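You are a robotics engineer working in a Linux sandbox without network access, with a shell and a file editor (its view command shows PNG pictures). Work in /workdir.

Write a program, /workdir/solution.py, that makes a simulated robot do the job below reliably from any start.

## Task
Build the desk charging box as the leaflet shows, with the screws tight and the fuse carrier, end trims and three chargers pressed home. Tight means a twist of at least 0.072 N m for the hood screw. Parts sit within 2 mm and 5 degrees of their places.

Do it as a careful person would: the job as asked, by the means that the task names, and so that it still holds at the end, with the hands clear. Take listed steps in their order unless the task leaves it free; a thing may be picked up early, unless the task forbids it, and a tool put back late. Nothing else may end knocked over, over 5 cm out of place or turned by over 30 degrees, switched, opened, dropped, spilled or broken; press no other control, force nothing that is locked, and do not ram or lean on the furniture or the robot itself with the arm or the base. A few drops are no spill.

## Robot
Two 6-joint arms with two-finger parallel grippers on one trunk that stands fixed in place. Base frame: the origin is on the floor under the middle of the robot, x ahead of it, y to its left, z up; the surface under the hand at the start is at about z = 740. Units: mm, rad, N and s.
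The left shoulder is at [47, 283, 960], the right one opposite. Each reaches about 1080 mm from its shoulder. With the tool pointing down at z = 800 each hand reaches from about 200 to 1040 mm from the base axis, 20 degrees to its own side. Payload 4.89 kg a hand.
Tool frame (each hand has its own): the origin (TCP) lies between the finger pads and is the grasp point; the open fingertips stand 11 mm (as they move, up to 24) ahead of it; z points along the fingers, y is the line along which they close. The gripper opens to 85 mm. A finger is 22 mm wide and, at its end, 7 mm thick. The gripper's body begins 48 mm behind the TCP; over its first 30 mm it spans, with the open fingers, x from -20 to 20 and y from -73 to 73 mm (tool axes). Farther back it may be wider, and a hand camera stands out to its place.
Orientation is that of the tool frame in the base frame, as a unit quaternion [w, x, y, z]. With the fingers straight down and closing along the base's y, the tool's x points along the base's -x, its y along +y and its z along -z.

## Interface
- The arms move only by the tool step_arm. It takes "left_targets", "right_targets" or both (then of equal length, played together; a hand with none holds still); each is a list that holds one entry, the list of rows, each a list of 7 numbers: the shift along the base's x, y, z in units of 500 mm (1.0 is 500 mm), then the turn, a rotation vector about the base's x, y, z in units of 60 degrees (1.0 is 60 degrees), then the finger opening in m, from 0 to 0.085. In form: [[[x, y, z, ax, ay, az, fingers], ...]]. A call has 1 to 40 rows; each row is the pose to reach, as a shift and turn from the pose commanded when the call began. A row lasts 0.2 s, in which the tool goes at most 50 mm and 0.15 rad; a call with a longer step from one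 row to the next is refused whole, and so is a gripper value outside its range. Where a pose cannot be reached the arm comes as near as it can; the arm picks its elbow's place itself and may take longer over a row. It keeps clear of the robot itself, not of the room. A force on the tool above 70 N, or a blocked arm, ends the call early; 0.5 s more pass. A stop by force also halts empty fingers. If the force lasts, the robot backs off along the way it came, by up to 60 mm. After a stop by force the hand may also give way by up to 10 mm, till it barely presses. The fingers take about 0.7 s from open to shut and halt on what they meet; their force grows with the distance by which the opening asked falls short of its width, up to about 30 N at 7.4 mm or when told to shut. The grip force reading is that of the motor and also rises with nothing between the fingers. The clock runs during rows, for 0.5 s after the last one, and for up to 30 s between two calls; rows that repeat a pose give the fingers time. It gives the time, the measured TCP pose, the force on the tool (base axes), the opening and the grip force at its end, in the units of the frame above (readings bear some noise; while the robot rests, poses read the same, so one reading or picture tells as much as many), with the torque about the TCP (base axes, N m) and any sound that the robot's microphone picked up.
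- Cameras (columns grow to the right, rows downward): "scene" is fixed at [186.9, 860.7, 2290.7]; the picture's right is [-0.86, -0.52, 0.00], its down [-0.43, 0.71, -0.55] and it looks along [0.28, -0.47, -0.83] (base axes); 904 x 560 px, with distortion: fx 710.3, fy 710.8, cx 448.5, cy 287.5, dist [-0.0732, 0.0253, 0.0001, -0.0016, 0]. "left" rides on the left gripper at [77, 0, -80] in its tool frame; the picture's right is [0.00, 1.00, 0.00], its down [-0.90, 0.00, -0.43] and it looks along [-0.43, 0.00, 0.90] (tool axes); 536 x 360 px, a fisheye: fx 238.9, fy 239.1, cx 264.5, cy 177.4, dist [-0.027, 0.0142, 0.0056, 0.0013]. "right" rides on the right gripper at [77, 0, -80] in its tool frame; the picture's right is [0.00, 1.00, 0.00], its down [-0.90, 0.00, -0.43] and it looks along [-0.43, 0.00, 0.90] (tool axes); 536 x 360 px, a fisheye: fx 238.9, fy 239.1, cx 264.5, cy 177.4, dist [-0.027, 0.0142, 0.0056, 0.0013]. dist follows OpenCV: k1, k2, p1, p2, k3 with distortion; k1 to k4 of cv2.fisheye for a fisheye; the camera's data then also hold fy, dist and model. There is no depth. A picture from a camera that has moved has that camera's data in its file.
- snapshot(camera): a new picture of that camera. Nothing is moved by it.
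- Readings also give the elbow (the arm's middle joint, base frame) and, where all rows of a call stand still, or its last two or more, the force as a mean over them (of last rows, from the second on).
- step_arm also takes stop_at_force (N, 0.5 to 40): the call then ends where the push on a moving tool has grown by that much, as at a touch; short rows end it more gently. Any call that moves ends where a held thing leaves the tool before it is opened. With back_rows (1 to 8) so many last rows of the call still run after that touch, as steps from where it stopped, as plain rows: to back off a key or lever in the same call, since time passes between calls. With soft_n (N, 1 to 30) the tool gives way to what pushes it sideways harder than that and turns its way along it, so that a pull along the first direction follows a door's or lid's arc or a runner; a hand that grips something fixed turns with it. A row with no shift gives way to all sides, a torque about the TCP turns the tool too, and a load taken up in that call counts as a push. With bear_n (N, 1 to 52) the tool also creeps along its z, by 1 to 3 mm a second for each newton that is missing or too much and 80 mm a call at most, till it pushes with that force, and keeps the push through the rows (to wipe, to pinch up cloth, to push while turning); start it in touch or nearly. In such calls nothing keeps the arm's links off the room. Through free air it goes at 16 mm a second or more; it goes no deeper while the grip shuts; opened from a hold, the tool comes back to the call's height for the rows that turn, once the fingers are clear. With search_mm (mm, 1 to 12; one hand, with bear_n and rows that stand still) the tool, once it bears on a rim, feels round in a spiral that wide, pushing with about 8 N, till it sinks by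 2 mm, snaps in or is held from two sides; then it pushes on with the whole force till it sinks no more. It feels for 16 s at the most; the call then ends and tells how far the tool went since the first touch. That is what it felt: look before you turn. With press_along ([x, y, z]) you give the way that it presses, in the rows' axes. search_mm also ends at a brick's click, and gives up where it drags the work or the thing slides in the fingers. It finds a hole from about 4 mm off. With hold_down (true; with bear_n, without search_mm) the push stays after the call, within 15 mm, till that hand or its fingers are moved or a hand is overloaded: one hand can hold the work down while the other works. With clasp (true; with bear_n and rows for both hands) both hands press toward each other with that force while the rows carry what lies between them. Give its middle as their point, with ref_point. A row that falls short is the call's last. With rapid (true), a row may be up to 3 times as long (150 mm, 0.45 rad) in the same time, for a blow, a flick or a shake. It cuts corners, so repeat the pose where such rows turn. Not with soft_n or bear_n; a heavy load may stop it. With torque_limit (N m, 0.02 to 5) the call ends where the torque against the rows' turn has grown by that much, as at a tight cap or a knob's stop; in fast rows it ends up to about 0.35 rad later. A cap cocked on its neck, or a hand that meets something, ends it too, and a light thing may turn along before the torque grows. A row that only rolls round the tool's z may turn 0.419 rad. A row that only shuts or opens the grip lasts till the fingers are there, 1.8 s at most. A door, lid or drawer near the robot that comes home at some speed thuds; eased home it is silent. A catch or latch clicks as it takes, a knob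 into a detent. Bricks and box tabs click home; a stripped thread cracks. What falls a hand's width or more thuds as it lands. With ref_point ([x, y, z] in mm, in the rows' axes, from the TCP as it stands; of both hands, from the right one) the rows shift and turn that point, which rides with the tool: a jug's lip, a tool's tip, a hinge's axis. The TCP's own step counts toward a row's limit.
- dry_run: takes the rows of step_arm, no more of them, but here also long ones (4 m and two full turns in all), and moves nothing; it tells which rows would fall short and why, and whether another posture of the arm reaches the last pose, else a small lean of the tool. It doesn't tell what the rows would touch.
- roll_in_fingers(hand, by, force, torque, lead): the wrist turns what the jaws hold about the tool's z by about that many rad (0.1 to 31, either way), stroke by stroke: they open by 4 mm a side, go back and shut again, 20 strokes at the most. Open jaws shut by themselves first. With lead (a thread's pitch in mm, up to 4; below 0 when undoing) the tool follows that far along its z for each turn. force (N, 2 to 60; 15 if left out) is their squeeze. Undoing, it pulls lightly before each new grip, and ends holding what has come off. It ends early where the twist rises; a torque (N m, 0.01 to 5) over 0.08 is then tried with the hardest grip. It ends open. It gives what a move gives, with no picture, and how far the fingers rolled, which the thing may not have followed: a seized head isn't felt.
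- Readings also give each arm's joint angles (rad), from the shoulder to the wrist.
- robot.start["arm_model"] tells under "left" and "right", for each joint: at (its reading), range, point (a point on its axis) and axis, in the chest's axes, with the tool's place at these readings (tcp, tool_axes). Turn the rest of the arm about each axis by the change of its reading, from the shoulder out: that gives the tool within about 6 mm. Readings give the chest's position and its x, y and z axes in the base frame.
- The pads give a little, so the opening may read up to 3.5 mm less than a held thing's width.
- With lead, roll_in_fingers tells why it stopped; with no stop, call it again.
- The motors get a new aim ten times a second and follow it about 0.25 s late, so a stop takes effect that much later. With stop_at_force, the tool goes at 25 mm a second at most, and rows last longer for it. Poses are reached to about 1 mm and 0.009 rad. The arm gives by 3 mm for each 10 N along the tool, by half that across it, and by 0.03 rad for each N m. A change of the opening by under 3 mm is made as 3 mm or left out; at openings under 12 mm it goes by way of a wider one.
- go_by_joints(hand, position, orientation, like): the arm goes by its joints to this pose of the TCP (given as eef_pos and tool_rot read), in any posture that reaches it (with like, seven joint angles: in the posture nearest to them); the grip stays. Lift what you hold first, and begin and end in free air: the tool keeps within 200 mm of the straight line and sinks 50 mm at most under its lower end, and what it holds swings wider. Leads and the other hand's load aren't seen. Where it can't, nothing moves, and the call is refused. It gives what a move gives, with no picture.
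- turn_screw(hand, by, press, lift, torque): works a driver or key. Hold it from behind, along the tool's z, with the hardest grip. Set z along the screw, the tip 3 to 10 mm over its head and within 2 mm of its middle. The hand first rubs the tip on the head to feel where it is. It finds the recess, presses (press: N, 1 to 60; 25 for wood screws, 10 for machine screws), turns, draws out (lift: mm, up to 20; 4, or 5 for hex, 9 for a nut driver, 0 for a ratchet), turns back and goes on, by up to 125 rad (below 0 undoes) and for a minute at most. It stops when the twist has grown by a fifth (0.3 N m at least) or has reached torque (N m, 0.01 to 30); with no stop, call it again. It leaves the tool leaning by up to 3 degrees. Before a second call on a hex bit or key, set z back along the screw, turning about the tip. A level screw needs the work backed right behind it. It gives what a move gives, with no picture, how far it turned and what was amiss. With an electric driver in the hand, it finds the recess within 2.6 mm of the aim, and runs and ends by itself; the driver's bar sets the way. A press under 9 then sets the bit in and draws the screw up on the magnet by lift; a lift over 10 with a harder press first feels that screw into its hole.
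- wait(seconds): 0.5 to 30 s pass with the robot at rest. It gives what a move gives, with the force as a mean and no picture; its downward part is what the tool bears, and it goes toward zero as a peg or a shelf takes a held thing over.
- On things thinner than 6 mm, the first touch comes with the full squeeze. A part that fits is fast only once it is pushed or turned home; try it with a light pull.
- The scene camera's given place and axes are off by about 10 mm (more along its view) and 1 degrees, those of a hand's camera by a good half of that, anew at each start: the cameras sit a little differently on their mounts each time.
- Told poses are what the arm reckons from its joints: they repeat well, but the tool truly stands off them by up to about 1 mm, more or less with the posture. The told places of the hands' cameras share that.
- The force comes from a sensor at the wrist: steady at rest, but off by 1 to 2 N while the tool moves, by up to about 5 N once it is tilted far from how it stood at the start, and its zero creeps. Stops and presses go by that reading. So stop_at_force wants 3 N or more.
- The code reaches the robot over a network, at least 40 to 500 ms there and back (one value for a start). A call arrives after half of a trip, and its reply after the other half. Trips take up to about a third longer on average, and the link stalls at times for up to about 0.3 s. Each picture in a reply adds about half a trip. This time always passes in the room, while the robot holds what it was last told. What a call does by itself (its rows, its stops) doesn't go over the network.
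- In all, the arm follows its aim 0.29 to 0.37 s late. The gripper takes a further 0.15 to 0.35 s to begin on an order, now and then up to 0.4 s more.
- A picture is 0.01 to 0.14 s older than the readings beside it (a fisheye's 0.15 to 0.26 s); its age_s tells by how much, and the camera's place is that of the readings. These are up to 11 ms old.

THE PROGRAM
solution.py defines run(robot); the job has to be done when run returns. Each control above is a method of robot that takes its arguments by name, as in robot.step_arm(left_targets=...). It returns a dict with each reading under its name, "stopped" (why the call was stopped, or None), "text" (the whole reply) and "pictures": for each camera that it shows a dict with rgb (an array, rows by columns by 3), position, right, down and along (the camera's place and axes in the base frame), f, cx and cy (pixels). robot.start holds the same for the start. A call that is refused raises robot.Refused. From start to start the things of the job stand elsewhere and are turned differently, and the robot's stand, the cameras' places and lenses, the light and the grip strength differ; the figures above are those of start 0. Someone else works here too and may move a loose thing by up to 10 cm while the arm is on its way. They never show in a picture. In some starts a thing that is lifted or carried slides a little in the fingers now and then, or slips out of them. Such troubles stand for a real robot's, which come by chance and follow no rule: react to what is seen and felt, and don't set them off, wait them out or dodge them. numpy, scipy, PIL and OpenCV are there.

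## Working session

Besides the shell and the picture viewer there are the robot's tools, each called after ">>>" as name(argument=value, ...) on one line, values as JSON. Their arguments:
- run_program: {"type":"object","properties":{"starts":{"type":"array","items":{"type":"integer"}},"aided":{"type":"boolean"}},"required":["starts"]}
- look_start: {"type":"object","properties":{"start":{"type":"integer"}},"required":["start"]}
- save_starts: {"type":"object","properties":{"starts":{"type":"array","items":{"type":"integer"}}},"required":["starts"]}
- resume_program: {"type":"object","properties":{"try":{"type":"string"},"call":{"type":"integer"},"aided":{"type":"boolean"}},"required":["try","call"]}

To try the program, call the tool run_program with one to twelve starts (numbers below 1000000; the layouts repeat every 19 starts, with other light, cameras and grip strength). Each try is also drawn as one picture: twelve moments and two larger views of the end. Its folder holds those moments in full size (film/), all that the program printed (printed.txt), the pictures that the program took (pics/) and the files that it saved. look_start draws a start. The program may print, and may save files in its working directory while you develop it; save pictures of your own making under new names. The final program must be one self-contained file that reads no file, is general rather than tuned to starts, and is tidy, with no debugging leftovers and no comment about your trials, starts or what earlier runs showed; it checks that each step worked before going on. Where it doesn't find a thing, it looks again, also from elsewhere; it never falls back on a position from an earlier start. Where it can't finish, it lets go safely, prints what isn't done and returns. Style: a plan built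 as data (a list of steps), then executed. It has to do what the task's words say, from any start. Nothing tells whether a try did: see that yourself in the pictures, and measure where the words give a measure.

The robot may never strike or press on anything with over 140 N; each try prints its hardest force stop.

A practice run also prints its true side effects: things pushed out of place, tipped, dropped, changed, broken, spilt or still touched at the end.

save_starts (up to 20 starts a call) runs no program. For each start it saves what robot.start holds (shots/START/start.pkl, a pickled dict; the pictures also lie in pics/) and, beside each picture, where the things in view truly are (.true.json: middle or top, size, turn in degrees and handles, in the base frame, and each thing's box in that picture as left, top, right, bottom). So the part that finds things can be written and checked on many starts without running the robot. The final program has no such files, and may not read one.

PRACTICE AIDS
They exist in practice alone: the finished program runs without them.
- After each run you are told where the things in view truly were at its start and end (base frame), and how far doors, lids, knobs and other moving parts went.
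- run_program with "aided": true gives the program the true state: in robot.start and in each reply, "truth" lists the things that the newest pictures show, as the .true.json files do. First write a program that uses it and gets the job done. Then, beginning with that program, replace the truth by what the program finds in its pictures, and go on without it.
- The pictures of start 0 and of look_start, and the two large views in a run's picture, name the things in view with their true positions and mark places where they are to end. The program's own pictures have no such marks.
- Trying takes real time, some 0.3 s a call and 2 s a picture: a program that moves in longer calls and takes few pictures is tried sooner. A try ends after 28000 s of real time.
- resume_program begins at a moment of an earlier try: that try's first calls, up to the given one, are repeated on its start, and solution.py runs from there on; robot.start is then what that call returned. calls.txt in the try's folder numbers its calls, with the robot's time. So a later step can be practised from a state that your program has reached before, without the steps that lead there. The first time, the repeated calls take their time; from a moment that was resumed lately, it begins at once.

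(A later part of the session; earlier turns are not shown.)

```bash
cd /workdir; cat src/j_eyes.py src/j_finder.py
```

```text
# ---------------------------------------------------------------- measuring things

ON_TABLE = (5, 5, 0.1, 0.0005, 0.0005, 0.05)
CLEARLY = 0.55  # the support that is asked where a mistake is likely


def trusted(kind):
    """The support from which a thing counts as seen."""
    return 0.7 if kind == "screw" else 0.4


@functools.cache
def assembly(members):
    return Shape.joined([(SHAPES[kind], offset) for kind, offset in members])


def ways_round(shape, place, count):
    """So many ways to turn a shape on its spot."""
    pivot = shift(*carry(place, shape.middle * (0, 0, 1)))
    return [about(pivot, turn(Z, 360 * k / count)) @ place for k in range(count)]


def best_way_round(shape, place, views, others, slack, count):
    ways = [refine(shape, way, views, others, slack) for way in ways_round(shape, place, count)]
    return max(((support(shape, way, views, others), way) for way in ways), key=lambda pair: pair[0])


def at_rest(shape, score, place, views, others):
    """Lays a shape that is nearly level quite flat, if the views show it about as well that way."""
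    up = place[:3, abs(place[2, :3]).argmax()]
    up = up * np.sign(up[2])
    if up[2] < np.cos(0.14):
        return score, place
    level = about(shift(*carry(place, shape.middle)), pose(Rotation.from_rotvec(np.cross(up, Z)).as_matrix())) @ place
    sinks = [ground - shape.bulk.at(level).bottom() for ground in (TABLE, BOARD)]
    trials = [(moved(level, sink * Z), LYING) for sink in sinks if abs(sink) < 1.6]
    for trial, slack in [*trials, (level, (5, 5, 5, 1e-4, 1e-4, 0.5))]:
        trial = refine(shape, trial, views, others, slack, reaches=(3, 2, 1.5))
        if support(shape, trial, views, others) > 0.92 * score:
            return support(shape, trial, views, others), trial
    return score, place


def if_better(shape, score, place, views, others):
    """Lets a long shape rise, lean and roll, if the views show it clearly better that way."""
    free, leans = (score, place), np.degrees(steps(9, 3) / shape.radius)
    for axis, angles in ((Y, leans), (X, steps(45, 15)), (Y, leans)):
        pivot = flat(*carry(free[1], shape.middle), heading(free[1]))
        moves = displacements(pivot, [0], steps(6, 2), steps(6, 2), axis, angles)
        free = hunt(shape, free[1], views, others, moves, (5, 5, 5, 0.05, 0.05, 0.05), loyalty=1.1)
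    free = at_rest(shape, *free, views, others)
    return free if free[0] > 1.2 * score else (score, place)


def copper_line(shape, place, view):
    """How many times redder than its rims the middle of a bar's top edge shows, where the ground behind is light."""
    across, ridges = steps(7, 0.25), []
    for start in np.arange(-115, 100, 10):
        face = carry(place, grid(start + np.arange(20), across, [shape.high[2]]).reshape(-1, 3))
        if view.sees(face).all() and np.linalg.norm(face.mean(0) - view.eye) < 150:
            red = view.colours(face)[:, 0].reshape(20, -1).mean(0) + 0.02
            for middle in steps(1.5, 0.25):
                aside = across - middle
                rims = max(red[abs(aside - 1.9 * side) < 0.6].min() for side in SIDES)
                if rims < 0.85 * min(red[0], red[-1]):
                    ridges.append(red[abs(aside) < 0.6].mean() / rims)
    return max(ridges, default=np.inf)


def trim_way_up(place, views, others):
    """A trim's pose, turned over if the views call for it: its top is plain, and its underside has pockets."""
    plainness = 0.0
    for (way, sign), view in itertools.product(((place, 1), (place @ TRIM_OVER, -1)), views):
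        face = carry(way, grid(steps(7.5, 0.75), steps(23, 0.75), [12.2]).reshape(-1, 3))
        seen = view.sees(face, others)
        if unit(view.eye - face.mean(0)) @ way[:3, 2] > 0.4 and seen.mean() > 0.7:
            light = view.colours(face).mean(1).reshape(21, -1).astype(np.float32) + 0.01
            grooves = 1 - light / cv2.morphologyEx(light, cv2.MORPH_CLOSE, np.ones((7, 7)))
            plainness += sign * (0.25 - np.percentile(grooves.ravel()[seen], 90))
    return place @ TRIM_OVER if plainness < 0 else place


def nudges(place, reach, step=1.5, degrees=2):
    return displacements(shift(*place[:3, 3]), steps(reach, step), steps(reach, step), [0], Z, steps(degrees, 2))


class Eyes(Cell):
    """Measures things from close by."""

    def fitted(self):
        return [thing for thing in self.things if thing.seat is not None]

    def box_shape(self):
        members = [(thing.kind, tuple(thing.seat[:3, 3])) for thing in self.fitted() if thing.kind != "screw"]
        return assembly((("foot", (0, 0, 0)), *members))

    def place_box(self, place):
        self.one("foot").place = place
        for thing in self.fitted():
            thing.place = place @ thing.seat

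    def measure_box(self, views, others=None):
        """Fits the foot and all that is on it to the views. Tells whether they show it about where it was."""
        foot = self.one("foot")
        along = np.clip(carry(inverse(foot.place), np.mean([view.tool[:3, 3] for view in views], axis=0))[0], -140, 140)
        others = Boxes.union([others or Boxes(), self.screens(foot, *self.fitted())])
        score, place = hunt(self.box_shape(), foot.place, views, others, nudges(foot.place @ shift(along), 9), ON_TABLE)
        log("  box %.2f" % score, rel(foot.place, place))
        if score > trusted("foot"):
            self.place_box(place)
        return score > trusted("foot")

    def see_box(self, views, others=None):
        if not self.measure_box(views, others):
            self.one("foot").doubtful = True
            raise Trouble("the box does not show where it was")

    def adjust(self, thing, views, others, slack, reach=6.0):
        """Support and pose of a thing that lies within a few mm of where it is thought to be."""
        if thing.kind == "screw":
            return fit_screw(thing.place, glints(thing.centre, 14, views, others), slack, blurs=(2, 1.2, 0.5, 0.1))
        moves = displacements(shift(*thing.centre), *[steps(min(reach, 2 * free), 1.5) for free in slack[:3]])
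        return hunt(thing.shape, thing.place, views, others, moves, slack, loyalty=1.25)

    def recognise(self, kind, point, views, others):
        """Support and pose of a small part near a point, in whatever attitude."""
        if kind == "screw":
            return search_screw(point, views, others)
        found = search(SHAPES[kind], point, views, others)
        centre = carry(found[1], SHAPES[kind].middle)
        if np.linalg.norm(centre - point) > 7:
            found = max(found, search(SHAPES[kind], centre, views, others), key=lambda pair: pair[0])
        score, place = at_rest(SHAPES[kind], *found, views, others)
        if kind == "trim":
            place = trim_way_up(place @ TRIM_OVER if tilt(place) > 95 else place, views, others)
        return score, place

    def buried(self, point, *without):
        """Tells whether a point lies well inside something else, where the middle of a loose part cannot be."""
        return self.screens(*without).distances(point).min() < -2.5

    def close_views(self, thing, arm=None):
        if thing.shape.radius < 80:
            distance = 125 if thing.kind == "screw" else 115 + 1.1 * thing.shape.radius
            return self.look_round(thing.centre, 2, distance, arm)
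        if thing.kind == "driver":
            return self.look_round(carry(thing.place, 130 * Z), 2, 230, arm)
        ends = [carry(thing.place, thing.shape.middle + side * 0.5 * thing.shape.high[0] * X) for side in SIDES]
        views, nearest = [], arm or self.watchers(thing.centre)[0]
        along = np.linspace(-1.2, 1.2, 9)[:, None] * thing.place[:3, 0]
        avoid = Z + along
        for end in sorted(ends, key=lambda end: np.linalg.norm(end - nearest.tool[:3, 3])):
            views.append(self.look(end, 190, end + avoid, arm))
            avoid = np.r_[avoid, unit(views[-1].eye - end) + along]
        return views

    def examine(self, thing):
        """Finds out exactly how a thing lies. Tells whether it is still there."""
        views, others, shape = self.close_views(thing), self.screens(thing), thing.shape
        if thing.kind == "foot":
            thing.doubtful = not self.measure_box(views)
            return not thing.doubtful
        if thing.kind == "screw":
            score, place = self.recognise("screw", thing.centre, views, others)
        elif shape.radius < 50:
            kept = hunt(shape, thing.place, views, others, nudges(shift(*thing.centre), 9), FREE)
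            fresh = self.recognise(thing.kind, thing.centre, views, others)
            score, place = max(fresh, at_rest(shape, *kept, views, others), key=lambda pair: pair[0])
            if thing.kind == "trim":
                turned_over = place[:3, 2] @ thing.place[:3, 2] < -0.7
                place = trim_way_up(place @ TRIM_OVER if turned_over else place, views, others)
            if self.buried(carry(place, shape.middle), thing) or (thing.misses and score < CLEARLY):
                score = 0.0
        else:
            place = hunt(shape, thing.place, views, others, nudges(shift(*thing.centre), 9), LYING)[1]
            score, place = best_way_round(shape, place, views, others, LYING, 2 // len(shape.twins))
            if score < 0.5:
                score, place = if_better(shape, score, place, views, others)
        log("examine", thing.kind, "%.2f" % score, desc(place))
        seen = score > trusted(thing.kind) * (0.9 ** self.troubles if thing.kind in BARS else 1)
        if seen:
            thing.place, thing.doubtful = place, False
        return seen

    def confirm(self, thing, view):
        """Checks from the hand that is about to take a thing that it is still there."""
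        others, slack = self.screens(thing), (2, 2, 0.5, 0.01, 0.01, 0.05)
        if thing.kind in BARS:
            sideways = 0.05, 2, 0.05, 1e-3, 1e-3, 0.02
            place = refine(thing.shape, thing.place, [view], others, sideways, thing.place, (3, 2, 1.5))
            score = support(thing.shape, place, [view], others)
        else:
            score, place = self.adjust(thing, [view], others, slack)
        log("  confirm %.2f" % score, rel(thing.place, place))
        if score < trusted(thing.kind) * 0.85 ** (1 + self.troubles):
            raise thing.missed(f"the {thing.kind} does not show where it was")
        thing.place = place


# ---------------------------------------------------------------- searching the table

# The small parts in the order of the search: their colour, their size, and the heights of their tops.
FAMILIES = ((("fuse block",), "orange", 40, (766, 778)), (("usb",), "blue", 40, (778, 790)),
            (("switch", "trim"), "black", 36, (752, 764, 788)), (("fuse carrier",), "red", 20, (752, 764)),
            (("socket", "charger"), "white", 45, (780, 795)), (("screw",), "brass", 10, (745, 756, 766)))
LARGE = ("foot", "hood", *BARS, *BOARDS, "stand")
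FORKS = TABLE + 22
TABLE_DEPTH, TABLE_WIDTH = 800, 1300

# Where furniture and tall things may stand as long as the table has not been seen.
UNSEEN = Boxes.spanning([(500, 2000, -900, 900, TABLE, 966), (890, 2000, -900, 900, TABLE, 1100),
                         (0, 2000, -900, -565, 0, 2000)])


def rests(kind):
    """The ways in which a large thing may rest, the usual one first."""
    if kind == "driver":
        return [shift(z=ground + 21) @ turn(Y, 90) @ turn(Z, roll) @ shift(z=-170)
                for ground in (TABLE, BOARD) for roll in range(0, 360, 90)]
    if kind not in PARTS:
        return [shift(z=TABLE)]
    rolls, grounds = ((0, 90, -90, 180), (BOARD, TABLE)) if kind == "hood" else ((0, 90), (FORKS, BOARD, TABLE))
    return [shift(z=ground - SHAPES[kind].bulk.at(turn(X, roll)).bottom()) @ turn(X, roll)
            for roll in rolls for ground in grounds]


class Finder(Eyes):
    """Surveys the table and finds things again that have gone astray."""

    surveyed = False

    def sweep(self, stagger=0):
        """Wide pictures of the whole table from high above."""
        views = []
        for arm, outer, inner in ((self.right, -400, -130), (self.left, 470, 170)):
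            stations = (630, outer, 0), (780, outer, -15), (780, inner, -15), (630, inner, 0)
            for x, y, pitch in stations if arm.held is None else ():
                arm.asked = OPEN
                with contextlib.suppress(NoWay):
                    self.go(arm, shift(x - stagger, y + arm.sign * stagger, 1010) @ turn(Y, pitch) @ DOWN)
                    views.append(self.picture(arm))
        return views

    def look_over(self, points, distance):
        views = []
        for point in points:
            with contextlib.suppress(NoWay):
                views.append(self.look(point, distance))
        return views

    def calibrate(self, views):
        """Finds how each camera sits on its hand and how it shows grey. Gives the views put right."""
        for arm in self.arms:
            pictures = [view.picture for view in views if view.arm is arm]
            arm.mount = find_mount(pictures or [self.robot.start["pictures"][arm.name]])
            arm.white = table_grey([view for view in views if view.arm is arm] or views)
        return [View(view.picture, view.tool, view.arm.mount, view.arm.white, view.screens) for view in views]

    def survey(self, _step=None):
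        """Finds the furniture and every part."""
        self.room = Boxes.union([TABLE_TOP, UNSEEN])
        for thing in self.things:
            thing.lost = True
        views = self.calibrate(self.sweep(self.rng.choice((40, 70)) * (self.troubles > 0)))
        chart = Chart(views, shift(), (380, 1150), (-700, 720))
        for kind in LARGE:
            self.find_large(self.one(kind), chart)
        self.find_driver(views)
        if any(self.one(kind).lost for kind in (*BOARDS, "stand", "driver")):
            raise Trouble("the boards and the driver's stand do not all show")
        self.find_room(views)
        tray = self.one("tray").place
        views += self.look_over(carry(tray, [(-60, -70, 12), (-60, 70, 12), (50, 70, 12), (50, -70, 12)]), 215)
        self.find(self.things, views)
        self.surveyed = True

    def find_driver(self, views):
        """Looks for the driver in its stand."""
        driver, stand = self.one("driver"), self.one("stand")
        score, place = best_way_round(driver.shape, stand.place, views, self.screens(driver),
                                      (5, 5, 2, 0.02, 0.02, 0.5), 8)
        log("driver %.2f" % score, desc(place))
        if score > trusted("driver"):
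            driver.place, driver.lost, driver.doubtful = place, False, True

    def find_room(self, views):
        """Finds the leaflet behind the bars, and the walls by the dark creases at their feet."""
        leaflet, board = self.one("leaflet"), self.one("bar board").place
        board = board @ (HALF_TURN if board[0, 0] < 0 else shift())
        foot = board @ shift(SHAPES["bar board"].high[0])
        score, leaflet.place = hunt(leaflet.shape, foot @ turn(Y, LEAFLET_LEAN), views, self.screens(),
                                    nudges(foot, 48, 4, 4), (10, 10, 0.01, 1e-4, 1e-4, 0.1))
        log("leaflet %.2f" % score, desc(leaflet.place))
        if score < trusted("leaflet"):
            raise Trouble("the leaflet does not show")
        leaflet.lost = False
        frame = flat(*leaflet.place[:2, 3], 0, heading(leaflet.place))
        tray = carry(inverse(frame), self.one("tray").centre)[1]
        walls = []
        for axis, xs, ys in ((0, (100, 400), (-600, 600)), (1, (-450, 100), (tray - 500, tray - 170))):
            chart = Chart(views, frame, xs, ys)
            chart.cover(self.obstacles().grown(8).only(np.arange(len(self.obstacles())) >= len(self.room)))
            walls.append(chart.crease(axis))
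        log("walls", walls)
        behind, right = walls[0] or 130, walls[1] or tray - 230
        self.room = Boxes.union([TABLE_TOP, Boxes.spanning([(behind, 600, -1500, 1500, 0, 2000),
                                                            (-1500, 600, right - 300, right, 0, 2000)]).at(frame)])
        self.table = frame, (behind - TABLE_DEPTH + 20, behind - 30), (right + 50, right + TABLE_WIDTH - 25)

    def find_large(self, thing, chart):
        shape = self.box_shape() if thing.kind == "foot" else thing.shape
        others, allowed = self.screens(thing, *self.fitted() * (thing.kind == "foot")), 1.0
        wooden = [other.shape.bulk.at(other.place) for other in self.lying(thing) if other.kind in BOARDS]
        if wooden and "wood" in shape.colours:
            distances = Boxes.union(wooden).distances(chart.plane + (TABLE + 5) * Z).min(1)
            allowed = (distances > 20).reshape(chart.plane.shape[:2])
        chart.cover(Boxes())
        best = 0.0, None
        for rest in rests(thing.kind):
            place = chart.scan(shape, rest, allowed)[1]
            reach, ways = 75 if thing.kind in BOARDS else 15, 4 if thing.kind == "tray" else 2 // len(shape.twins)
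            for way in ways_round(shape, place, ways):
                moves = nudges(shift(*place[:3, 3]), reach, 2.5, 2 + 4 * (shape.radius < 90))
                best = max(best, hunt(shape, way, chart.views, others, moves, LYING), key=lambda pair: pair[0])
            if best[0] > 0:
                moves = nudges(best[1], 7.5, 1.5, 2 + 10 * (shape.radius < 90))
                best = hunt(shape, best[1], chart.views, others, moves, LYING)
            log("large", thing.kind, "%.2f" % best[0], desc(best[1]))
            if best[0] > trusted(thing.kind) and not self.surveyed:
                break
        if best[0] > 0.15:
            thing.place, thing.lost, thing.doubtful = best[1], False, True
            self.place_box(self.one("foot").place)

    def ground(self, point):
        """The height of what a thing would rest on at this point."""
        heights = np.arange(TABLE - 1, TABLE + 90, 2.0)
        inside = self.obstacles().distances(point * (1, 1, 0) + heights[:, None] * Z).min(1) < 0
        return heights[inside].max() + 1

    def identify(self, wanted, point, least=0.0):
        """Looks closely at a spot of the table for one of these small parts."""
        kinds = sorted({thing.kind for thing in wanted if thing.lost})
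        points = [point + (self.ground(point) + min(SHAPES[kind].high - SHAPES[kind].low) / 2) * Z for kind in kinds]
        with contextlib.suppress(NoWay):
            views = self.look_round(points[0], 2, 125 if "screw" in kinds else 155)
            found = [(*self.recognise(kind, point, views, self.screens()), kind) for kind, point in zip(kinds, points)]
            score, place, kind = max(found, key=lambda item: item[0])
            log("small", *["%s %.2f" % (k, s) for s, _, k in found], desc(place))
            shape = SHAPES[kind]
            centre, alike = carry(place, shape.middle), [t for t in self.lying() if t.kind in {w.kind for w in wanted}]
            is_new = all(np.linalg.norm(t.centre - centre) > shape.radius / 2 for t in alike)
            exposed = carry(place, 14 * Z) if kind == "screw" else centre
            if score > max(least, trusted(kind)) and is_new and not self.buried(exposed):
                thing = next(thing for thing in wanted if thing.lost and thing.kind == kind)
                thing.place, thing.lost, thing.doubtful = place, False, False

    def find_small(self, wanted, chart, colour, size, heights, anywhere):
        """Looks closely at the likeliest spots of the chart until these parts, all of one colour, are found."""
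        tried = []
        while any(thing.lost for thing in wanted) and len(tried) < len(wanted) + 3:
            known = [t for t in self.lying()
                     if t.kind not in BOARDS and (not anywhere or {colour, "grey"} & {*t.shape.colours})]
            known = [t for t in known if not (anywhere and t.kind == "hood" and colour not in ("white", "black"))]
            chart.cover(Boxes.union([t.shape.bulk.at(t.place).grown(4) for t in known]))
            point = chart.blob(colour, size, (*heights, *(np.add(heights, 40) if anywhere else ())), tried)
            if point is None:
                return
            tried.append(point)
            self.identify(wanted, point)

    def find_on_box(self, thing, least):
        """Looks for a small part all along the box, where the charts do not tell it from what is fitted."""
        spots = carry(self.one("foot").place, grid(np.arange(-165, 181, 31), [0], [0]).reshape(-1, 3)) * (1, 1, 0)
        for spot in sorted([thing.centre * (1, 1, 0), *spots], key=lambda spot: np.linalg.norm(spot - thing.centre)):
            if thing.lost:
                self.identify([thing], spot, least)

    def charts(self, views):
        """Ever more thorough looks at the table, beginning with the given views."""
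        frame, xs, ys = self.table
        yield Chart(views, *self.table, 2.5), False
        yield Chart(views, *self.table, 2.5), True
        yield Chart(self.sweep(55), *self.table, 2.5), False
        rows = [grid(np.linspace(xs[0] + 130, xs[1] - 110, 4)[::way], [y], [TABLE])
                for y, way in zip(np.linspace(ys[0] + 80, ys[1] - 80, 7), SIDES * 4)]
        views = self.look_over(carry(frame, np.reshape(rows, (-1, 3))), 250)
        yield Chart(views, *self.table, 2.5), False
        yield Chart(views, *self.table, 2.5), True

    def find(self, wanted, views):
        for count, (chart, anywhere) in enumerate(self.charts(views)):
            for thing in wanted:
                if thing.lost and thing.kind == "driver":
                    self.find_driver(chart.views)
                if thing.lost and thing.kind in (*LARGE, "driver") and not anywhere:
                    self.find_large(thing, chart)
            for kinds, colour, size, heights in FAMILIES:
                family = [thing for thing in wanted if thing.kind in kinds]
                self.find_small(family, chart, colour, size, heights, anywhere)
            if anywhere and self.surveyed and wanted[0].shape.radius < 50:
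                self.find_on_box(wanted[0], CLEARLY if count < 2 else 0.0)
            missing = [thing.kind for thing in wanted if thing.lost]
            if not missing:
                return
        raise Trouble("not found: " + ", ".join(missing))

    def locate(self, thing):
        """Makes sure of where a thing is, and searches for it if it has gone astray."""
        if thing.lost or (thing.doubtful and (thing.misses > 2 or not self.examine(thing))):
            thing.lost, thing.misses = True, 0
            log("searching", thing.kind)
            near = np.array([*thing.centre[:2], TABLE + 20])
            self.find([thing], self.look_round(near, 3, 260))
            if thing.doubtful and not self.examine(thing):
                thing.lost = True
                raise Trouble(f"the {thing.kind} does not show clearly")
```

```bash
cd /workdir; cat src/k_hands.py
```

```text
# ---------------------------------------------------------------- taking, handing over and setting down

IN_FINGERS = (4, 0.2, 4, 0.01, 0.1, 0.01)
HELD_FIRMLY = (2, 0.1, 0.03, 0.004, 0.002, 0.004)
ATTITUDES = np.array([pose(rotation) for rotation in Rotation.random(1500, random_state=0).as_matrix()])


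@dataclass(eq=False)
class Pick:
    arm: Arm
    grasp: Grasp
    play: float                 # how far each finger stands off while the hand is open
    cost: float
    target: np.ndarray = None   # where the thing is to be set down


def awkwardness(arm, tool):
    joints = arm.solve(tool)
    return (180 - tilt(tool)) / 90 + 0.05 * abs(joints[5]) + 0.3 * (abs(joints[5]) > 2.7) + max(0.0, 0.4 - joints[2])


def cheapest(picks):
    return sorted((pick for pick in picks if pick), key=lambda pick: pick.cost)


class Hands(Finder):
    """Picks things up, passes them from hand to hand and sets them down."""

    def whim(self, arm):
        """An extra cost that makes a step which keeps failing try the other hand and other grasps."""
        return (self.troubles > 1) * (1.5 * (arm is self.arms[self.troubles % 2]) + 0.3 * self.rng.random())

    def pick_with(self, arm, grasp, place, obstacles):
        """The way to take a thing that lies at this place with this grasp, or None."""
        tool = place @ grasp.tool
        ways = tool, back(tool, 35), moved(tool, 20 * Z)
        if tilt(tool) < 105 or not all(self.posture_fits(arm, way, obstacles) for way in ways):
            return None
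        for play in (7.0, 4.5, 3.0):
            room = swept_hand(grasp.width, play).at(moved(tool, grasp.grounded * 1.5 * Z)).clearance(obstacles, 5)
            if room > 1.5 - 0.15 * self.troubles * grasp.rough:
                tightness = (7 - play) / 12 + (5 - room) / 12
                return Pick(arm, grasp, play, grasp.cost + awkwardness(arm, tool) + tightness + self.whim(arm))
        return None

    def hold_with(self, arm, grasp, target, obstacles):
        """The way to set a thing down at the target with this grasp, or None."""
        tool = target @ grasp.tool
        ways = tool, moved(tool, 45 * Z), back(tool, 35)
        if tilt(tool) < 105 or not all(self.posture_fits(arm, way, obstacles) for way in ways):
            return None
        for play in (4.0, 2.5):
            if swept_hand(grasp.width, play).at(tool).clearance(obstacles, 5) > 1.2:
                return Pick(arm, grasp, play, grasp.cost + awkwardness(arm, tool) + (4 - play) / 10, target)
        return None

    def picks(self, thing, obstacles=None):
        obstacles = obstacles or self.obstacles(thing)

        def usable(grasps):
            return cheapest(self.pick_with(arm, grasp, thing.place, obstacles) for arm in self.arms for grasp in grasps)

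        if thing.kind == "screw":
            return usable(screw_grasps(thing.place)) or usable(pinches(thing.place))
        return usable(grasps_of(thing.kind))

    def holds(self, thing, ways):
        """Of these pairs of grasp and target, those that a hand can manage."""
        obstacles = self.obstacles(thing)
        return cheapest(self.hold_with(arm, grasp, target, obstacles) for arm in self.arms for grasp, target in ways)

    def close_on(self, thing, pick):
        arm, grasp = pick.arm, pick.grasp
        tool = thing.place @ grasp.tool
        nearest = carry(inverse(tool) @ thing.place, thing.shape.bulk.corners())[..., 2].min()
        near = back(tool, min(max(0.0, finger_reach(grasp.width) - nearest) + 6, gap(arm.tool, tool)[0]))
        stopped = arm.slide(near)
        if not stopped:
            arm.settle(near, tool[:3, 2], 0.5 if thing.kind == "screw" else 0.8)
            stopped = arm.feel(back(tool, -6.0 * grasp.grounded), pace=1.5 if thing.kind == "screw" else 5)
        if stopped and -(inverse(tool) @ arm.tool)[2, 3] > (4.5 if grasp.grounded else 2.5):
            self.back_out(arm, 45)
            raise thing.missed(f"the fingers met something on their way to the {thing.kind}")
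        if grasp.grounded:
            arm.bear(8)
        off = (inverse(tool) @ arm.tool)[:3, 3]
        arm.fingers(0)
        width = arm.opening + 1 if grasp.rough else grasp.width
        if not arm.holds(width):
            arm.fingers(grasp.width + 2 * pick.play)
            self.back_out(arm, 45)
            raise thing.missed(f"the fingers did not close on the {thing.kind}")
        arm.held, arm.grip, arm.width = thing, grasp.tool @ shift(off[0], 0, off[2]), width
        thing.seat, thing.fast, thing.misses = None, False, 0

    def take(self, thing, pick):
        arm = pick.arm
        log("take", thing.kind, arm.name, pick.grasp.width, desc(pick.grasp.tool), pick.play)
        arm.asked = min(OPEN, pick.grasp.width + 2 * pick.play)
        tool, obstacles = thing.place @ pick.grasp.tool, self.obstacles(thing)
        ways = (35,) if thing.kind == "screw" else (65, 50, 35)
        self.go(arm, next(back(tool, d) for d in ways if d == 35 or self.posture_fits(arm, back(tool, d), obstacles)))
        self.confirm(thing, self.picture(arm))
        self.close_on(thing, pick)
        self.lift(arm, 75 if thing.kind == "driver" else 35)
        if not pick.grasp.rough:
            self.check_hold(arm)

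    def lift(self, arm, height):
        joints = self.raised(arm, arm.tool, arm.tool[2, 3] + height)
        if joints is not None:
            arm.slide(arm.forward(joints), pace=15)

    def check_hold(self, arm, view=None):
        """Makes sure that the thing is still in the fingers, and finds how it sits there."""
        thing, view = arm.held, view or self.picture(arm)
        place, pads = view.tool @ inverse(arm.grip), view.tool @ shift(z=finger_reach(arm.width) - 10)
        if thing.kind == "screw":
            seen = glints(carry(place, (0, 0, 8)), 14, [view], None)
            score, place = fit_screw(place, seen, (2, 0.2, 0.3, 0.002, 0.002, 0.002), view.tool)
        elif thing.kind == "driver":
            moves = displacements(pads, steps(6, 2), [0], steps(12, 1.5) + 3, Y, steps(6, 1.5))
            score, place = hunt(thing.shape, place, [view], None, moves, (4, 2, 4, 0.03, 0.1, 0.03), view.tool)
        elif thing.kind in BARS:
            return
        else:
            moves = displacements(pads, steps(9, 1.5), [0], steps(9, 1.5) + 3, Y, steps(12, 4))
            firm = refine(thing.shape, place, [view], None, HELD_FIRMLY, view.tool, (4, 3, 2, 1.5))
            score, place = hunt(thing.shape, place, [view], None, moves, IN_FINGERS, view.tool)
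            log("  firm %.2f free %.2f" % (support(thing.shape, firm, [view]), score), rel(firm, place))
            if score < 1.12 * support(thing.shape, firm, [view]) + 0.02:
                score, place = support(thing.shape, firm, [view]), firm
            if score < 0.45 and thing.shape.radius < 50:
                self.check_far_slide(arm, view, score)
        log("  in hand %.2f" % score, rel(view.tool @ inverse(arm.grip), place))
        if score > 0.3:
            arm.grip = inverse(place) @ view.tool

    def check_far_slide(self, arm, view, score):
        """Gives up a hold if the thing shows much better far from where it should sit in the fingers."""
        thing, meant = arm.held, view.tool @ inverse(arm.grip)
        pads = view.tool @ shift(z=finger_reach(arm.width) - 10)
        moves = displacements(pads, steps(6, 2), [0], steps(16, 2), Y, steps(24, 6))
        slid = [about(view.tool, shift(x)) @ meant for x in steps(36, 12)]
        better, place = max((hunt(thing.shape, way, [view], None, moves, IN_FINGERS, view.tool) for way in slid),
                            key=lambda pair: pair[0])
        log("  far slide %.2f" % better, rel(meant, place))
        if better > max(0.33, 1.3 * score):
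            arm.grip = inverse(place) @ view.tool
            raise Trouble(f"the {thing.kind} has slid far in the fingers")
        if better < 0.3 * 0.85 ** self.troubles:
            raise Trouble(f"the {thing.kind} does not show in the fingers")

    def let_go(self, arm, play):
        thing, arm.held = arm.held, None
        thing.place, thing.doubtful = arm.tool @ inverse(arm.grip), True
        arm.fingers(arm.width + 2 * play)
        self.back_out(arm, 40)

    def back_out(self, arm, distance):
        for way in (distance, 0.75 * distance, 0.5 * distance):
            if arm.solve(back(arm.tool, way)) is not None:
                return arm.slide(back(arm.tool, way), pace=20)
        return self.lift(arm, distance)

    # ---- from hand to hand

    def meeting(self, thing, giver, grasp, taker):
        """A pose of the thing at which both hands can hold it, or None."""
        held, wanted = grasp.tool, taker.grasp.tool
        giving = Boxes.union([hand_boxes(grasp.width), swept_hand(grasp.width, 4)]).at(held)
        if giving.clearance(swept_hand(taker.grasp.width, 5).at(wanted), 5) < 1.5:
            return None
        obstacles, trials = self.obstacles(thing), []
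        pointing = np.array([(ATTITUDES @ tool)[:, :3, 2] for tool in (held, wanted)])
        facing = (pointing[0] - pointing[1])[:, 1] * giver.sign
        front = carry(self.table[0], (self.table[1][0], 0, 0))[0]
        spots = (front + 170, 0, 930), (front + 170, 0, 1010), (min(front + 280, 640), 0, 1000)
        for attitude, spot in itertools.product(ATTITUDES[(pointing[..., 2].max(0) < 0.42) & (facing > -0.2)], spots):
            place = moved(attitude, spot) @ shift(*-thing.shape.middle)
            tools = (giver, place @ held), (taker.arm, place @ wanted)
            postures = [arm.solve(tool) for arm, tool in tools]
            if all(joints is not None for joints in postures):
                cost = sum(((180 - tilt(tool)) / 90) ** 2 + 0.3 * (joints[4] - np.pi / 2) ** 2 + 0.03 * joints[5] ** 2
                           for (_, tool), joints in zip(tools, postures))
                trials.append((cost + spot[2] / 500, place, tools, postures))
        for _, place, tools, postures in sorted(trials, key=lambda trial: trial[0])[:60]:
            links = [arm.links(joints) for (arm, _), joints in zip(tools, postures)]
            hands = [hand_boxes(OPEN).at(tool) for _, tool in tools]
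            if (links[0].clearance(links[1], 60) > 45
                    and all(a.clearance(b, 30) > 20 for a, b in zip(links, hands[::-1]))
                    and Boxes.union([*hands, thing.shape.bulk.at(place)]).clearance(obstacles) > 25
                    and all(self.posture_fits(arm, back(tool, d), obstacles, 20)
                            for arm, tool in tools for d in (0, 80))):
                return place
        return None

    def feel_head(self, arm, screw, grasp):
        """Touches the head of a screw that the other hand holds out, as a camera tells its depth too roughly."""
        tool = screw.place @ grasp.tool
        touching = back(tool, SCREW_LENGTH - HEAD_HELD_FROM + finger_reach(0) - finger_reach(HEAD))
        arm.asked = 0.0
        self.go(arm, back(tool, 25), alone=False)
        arm.slide(back(touching, 5), pace=8)
        if not arm.feel(back(touching, -8), pace=0.7):
            self.back_out(arm, 45)
            raise Trouble("the other hand does not find the screw's head")
        log("  head felt", (inverse(touching) @ arm.tool)[:3, 3].round(1))
        screw.place = screw.place @ shift(z=-(inverse(touching) @ arm.tool)[2, 3])
        self.back_out(arm, 8)

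    def check_way_up(self, giver, arm, grasp):
        """Makes sure that a bar which has lain flat is held out with its copper edge toward the other hand."""
        bar = giver.held
        arm.slide(back(bar.place @ grasp.tool, 25), pace=10)
        ridge = copper_line(bar.shape, bar.place, self.picture(arm))
        log("  copper %.2f" % ridge)
        if ridge < 1.1 - 0.02 * self.troubles:
            giver.grip = upside_down(bar.kind) @ giver.grip
            self.back_out(arm, 45)
            raise Trouble(f"the {bar.kind} is the wrong way up")

    def hand_over(self, giver, taker, place):
        thing, arm = giver.held, taker.arm
        log("hand over to", taker.grasp.width, desc(taker.grasp.tool), "at", desc(place))
        self.go(giver, place @ giver.grip)
        self.check_hold(giver)
        thing.place = giver.tool @ inverse(giver.grip)
        tool, views = thing.place @ taker.grasp.tool, []
        if thing.kind == "screw":
            self.feel_head(arm, thing, taker.grasp)
            arm.fingers(HEAD + 10)
            score, seen = fit_screw(thing.place, glints(thing.centre, 14, [self.picture(arm)], None),
                                    (3, 3, 0.01, 0.01, 0.01, 0.01), thing.place, (2, 1.2, 0.5, 0.1))
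        else:
            arm.asked = min(OPEN, taker.grasp.width + 10)
            for roll in (-50 * np.sign(arm.solve(tool)[5] + 1e-6), 0):
                with contextlib.suppress(NoWay):
                    self.go(arm, back(tool, 60) @ turn(Z, roll), alone=False)
                    views.append(self.picture(arm))
            score, seen = self.adjust(thing, views, None, (3, 3, 3, 0.03, 0.03, 0.03))
        log("  taker sees %.2f" % score, rel(thing.place, seen))
        if score < 0.3 * 0.8 ** self.troubles or gap(arm.tool, tool)[0] > 70:
            raise Trouble(f"the other hand does not get at the {thing.kind}")
        thing.place = seen
        if thing.kind in BARS and tilt(giver.grip) < 135:
            self.check_way_up(giver, arm, taker.grasp)
        self.close_on(thing, Pick(arm, taker.grasp, 5.0, 0.0))
        giver.held = None
        giver.fingers(giver.width + 8)
        self.back_out(giver, 70)
        self.check_hold(arm)

    # ---- getting a thing into the right hold

    def present_hold(self, arm, target):
        """The way to set the held thing down at the target as it now sits in the fingers, or None."""
        return self.hold_with(arm, Grasp(arm.grip, arm.width, 0.0), target, self.obstacles(arm.held))

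    def fetch(self, thing, holds):
        """Gets the thing into a hand by one of these holds. Gives that hold."""
        if not holds:
            raise Trouble(f"no hand has room to set the {thing.kind} in its place")
        arm = self.holder(thing)
        if arm is not None and self.troubles < 2:
            for hold in holds:
                if (hold.arm is arm and arm.holds(hold.grasp.width) and max(gap(hold.grasp.tool, arm.grip)) < 10
                        and self.present_hold(arm, hold.target)):
                    return hold
        self.free_hands()
        for _ in range(4):
            self.locate(thing)
            obstacles = self.obstacles(thing)
            direct = [(self.pick_with(hold.arm, hold.grasp, thing.place, obstacles), hold) for hold in holds]
            direct = [(pick, hold) for pick, hold in direct if pick]
            if direct:
                pick, hold = min(direct, key=lambda pair: pair[0].cost + pair[1].cost)
                self.take(thing, pick)
                return hold
            picks = self.picks(thing)
            pairs = [(pick, hold) for pick in picks[:80] for hold in holds[:60]
                     if pick.arm is not hold.arm and not pick.grasp.rough and not hold.grasp.grounded]
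            for pick, hold in sorted(pairs, key=lambda pair: pair[0].cost + pair[1].cost)[:1500]:
                place = self.meeting(thing, pick.arm, pick.grasp, hold)
                if place is not None:
                    self.take(thing, pick)
                    self.hand_over(pick.arm, hold, place)
                    return hold
            self.free_up(thing, picks)
        raise Trouble(f"the {thing.kind} cannot be got into a useful hold")

    def free_up(self, thing, picks):
        """Moves the thing to a free spot or, where no finger gets at it, moves a part that is in the way."""
        if not picks:
            near = sorted((other for other in self.lying(thing) if other.seat is None and other.kind in PARTS),
                          key=lambda other: other.shape.bulk.at(other.place).distances(thing.centre).min())[:3]
            blocker = next((other for other in near if self.picks(thing, self.obstacles(thing, other))), None)
            if blocker is None:
                return self.drag(thing)
            self.locate(blocker)
            thing, picks = blocker, self.picks(blocker)
        for pick in picks[:12]:
            if self.parking(thing, pick.arm, pick.grasp):
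                self.take(thing, pick)
                return self.set_aside(pick.arm)
        raise Trouble(f"there is no way to move the {thing.kind} aside")

    def ways_out(self, thing):
        """Straight ways along the table that take a thing's middle farther from what stands round it, best first."""
        obstacles, bulk = self.obstacles(thing), thing.shape.bulk.at(thing.place)
        walls = obstacles.only(obstacles.corners()[..., 2].max(1) > bulk.bottom() + 4)
        least, enough = min(bulk.clearance(walls), 2) - 1, 26 + max((thing.shape.high - thing.shape.low)[1:]) / 2
        frame, xs, ys = self.table

        def room(way):
            return min(walls.distances(thing.centre + way).min(), enough) - np.linalg.norm(way) / 20

        def is_open(way):
            x, y, _ = carry(inverse(frame), thing.centre + way)
            return (xs[0] + 50 < x < xs[1] and ys[0] < y < ys[1] - 50
                    and all(bulk.at(shift(*way * share)).clearance(walls) > least for share in np.linspace(0.1, 1, 10)))

        ways = [length * turn(Z, heading(thing.place) + yaw)[:3, 0]
                for length in (10, 20, 40, 80, 160, 240) for yaw in range(0, 360, 15)]
        return [way for way in sorted(ways, key=room, reverse=True) if room(way) > room(0 * X) + 2 and is_open(way)]

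    def drag(self, thing):
        """Draws a thing that the fingers cannot get round into the open, with the shut fingertips on its top."""
        obstacles, above = self.obstacles(thing), thing.centre + np.arange(40)[:, None] * Z
        top = above[thing.shape.bulk.at(thing.place).distances(above).min(1) < 0.5][-1]
        for way, ahead, yaw in itertools.product(self.ways_out(thing)[:12], (0, 4), range(0, 360, 30)):
            start = flat(*top + ahead * unit(way) + finger_reach(0) * Z, heading(thing.place) + yaw) @ DOWN
            tools = [moved(start, 30 * Z), *[moved(start, way * share) for share in np.linspace(0, 1, 8)]]
            if all(hand_boxes(0).at(tool).clearance(obstacles, 5) > 1.5 for tool in tools):
                for arm in self.watchers(top):
                    if all(self.posture_fits(arm, tool, obstacles) for tool in tools):
                        return self.draw_along(thing, arm, start, way)
        raise thing.missed(f"the fingers do not get at the {thing.kind}")

    def draw_along(self, thing, arm, start, way):
        log("drag", thing.kind, arm.name, way.round(1), desc(start))
        arm.asked, thing.doubtful = 0.0, True
        self.go(arm, moved(start, 30 * Z))
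        self.confirm(thing, self.picture(arm))
        if arm.feel(moved(start, -6 * Z)) and abs(arm.above(start)) < 6:
            end = moved(arm.tool, way)
            arm.bear(8, [arm.tool, *arm.line(arm.tool, end, 4 + np.linalg.norm(way) / 20), end])
            thing.place = moved(thing.place, way)
        self.back_out(arm, 40)

    def parking(self, thing, arm, grasp):
        """A hold that lays the thing on a free part of the table, upright if that can be, or None."""
        obstacles = self.obstacles(thing)
        standing = obstacles.only(obstacles.corners()[..., 2].max(1) > TABLE + 1)
        frame, xs, ys = self.table
        spots = grid(np.arange(xs[0] + 70, xs[1], 30), np.arange(ys[0] + 50, ys[1] - 70, 30), [TABLE + 10])
        spots = carry(frame, spots.reshape(-1, 3))
        room = standing.distances(spots).min(1)
        handy = np.linalg.norm(spots - (560, -300 * arm.sign, TABLE), axis=1) + 4 * np.maximum(0, 110 - room)
        spots = spots[room > 65][np.argsort(handy[room > 65])]
        if thing.kind == "screw":
            rests = [DOWN @ inverse(grasp.tool)]
        else:
            rests = sorted(map(pose, CUBE_TURNS), key=lambda rest: 30 * (tilt(rest) > 1) - tilt(rest @ grasp.tool))
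            rests = [rest for rest in rests if tilt(rest @ grasp.tool) > 115
                     and abs(rest[2, :3]) @ (thing.shape.high - thing.shape.low) < 60]
        for rest, spot, yaw in itertools.product(rests[:8], spots[:40:2], (0, 90, -90, 180)):
            target = turn(Z, yaw - heading(rest @ grasp.tool @ inverse(DOWN))) @ pose(rest[:3, :3])
            corners = thing.shape.bulk.at(target).corners().reshape(-1, 3)
            fingertips = finger_boxes(grasp.width).at(target @ grasp.tool).bottom() - 2
            target[:3, 3] = (*(spot - corners.mean(0))[:2], TABLE - min(corners[:, 2].min(), fingertips))
            if thing.shape.bulk.at(target).clearance(standing, 40) > 35:
                hold = self.hold_with(arm, grasp, target, obstacles)
                if hold:
                    return hold
        return None

    def free_hands(self):
        for arm in self.arms:
            if arm.held is not None:
                self.set_aside(arm)

    def set_aside(self, arm):
        thing = arm.held
        hold = self.parking(thing, arm, Grasp(arm.grip, arm.width, 0.0))
        if hold is None:
            raise Trouble(f"there is no free spot for the {thing.kind}")
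        log("set aside", thing.kind, desc(hold.target))
        tool = hold.target @ arm.grip
        self.go(arm, moved(tool, 30 * Z))
        if not arm.feel(moved(tool, 8 * Z), pace=5):
            arm.feel(moved(tool, -8 * Z), pace=1)
        self.let_go(arm, hold.play)

    def put_down(self, arm):
        """Lowers a held thing onto whatever is under it and lets go."""
        if arm.held is not None:
            arm.feel(moved(arm.tool, (TABLE - arm.load().at(arm.tool).bottom() - 8) * Z), pace=2)
            self.let_go(arm, 5.0)
```

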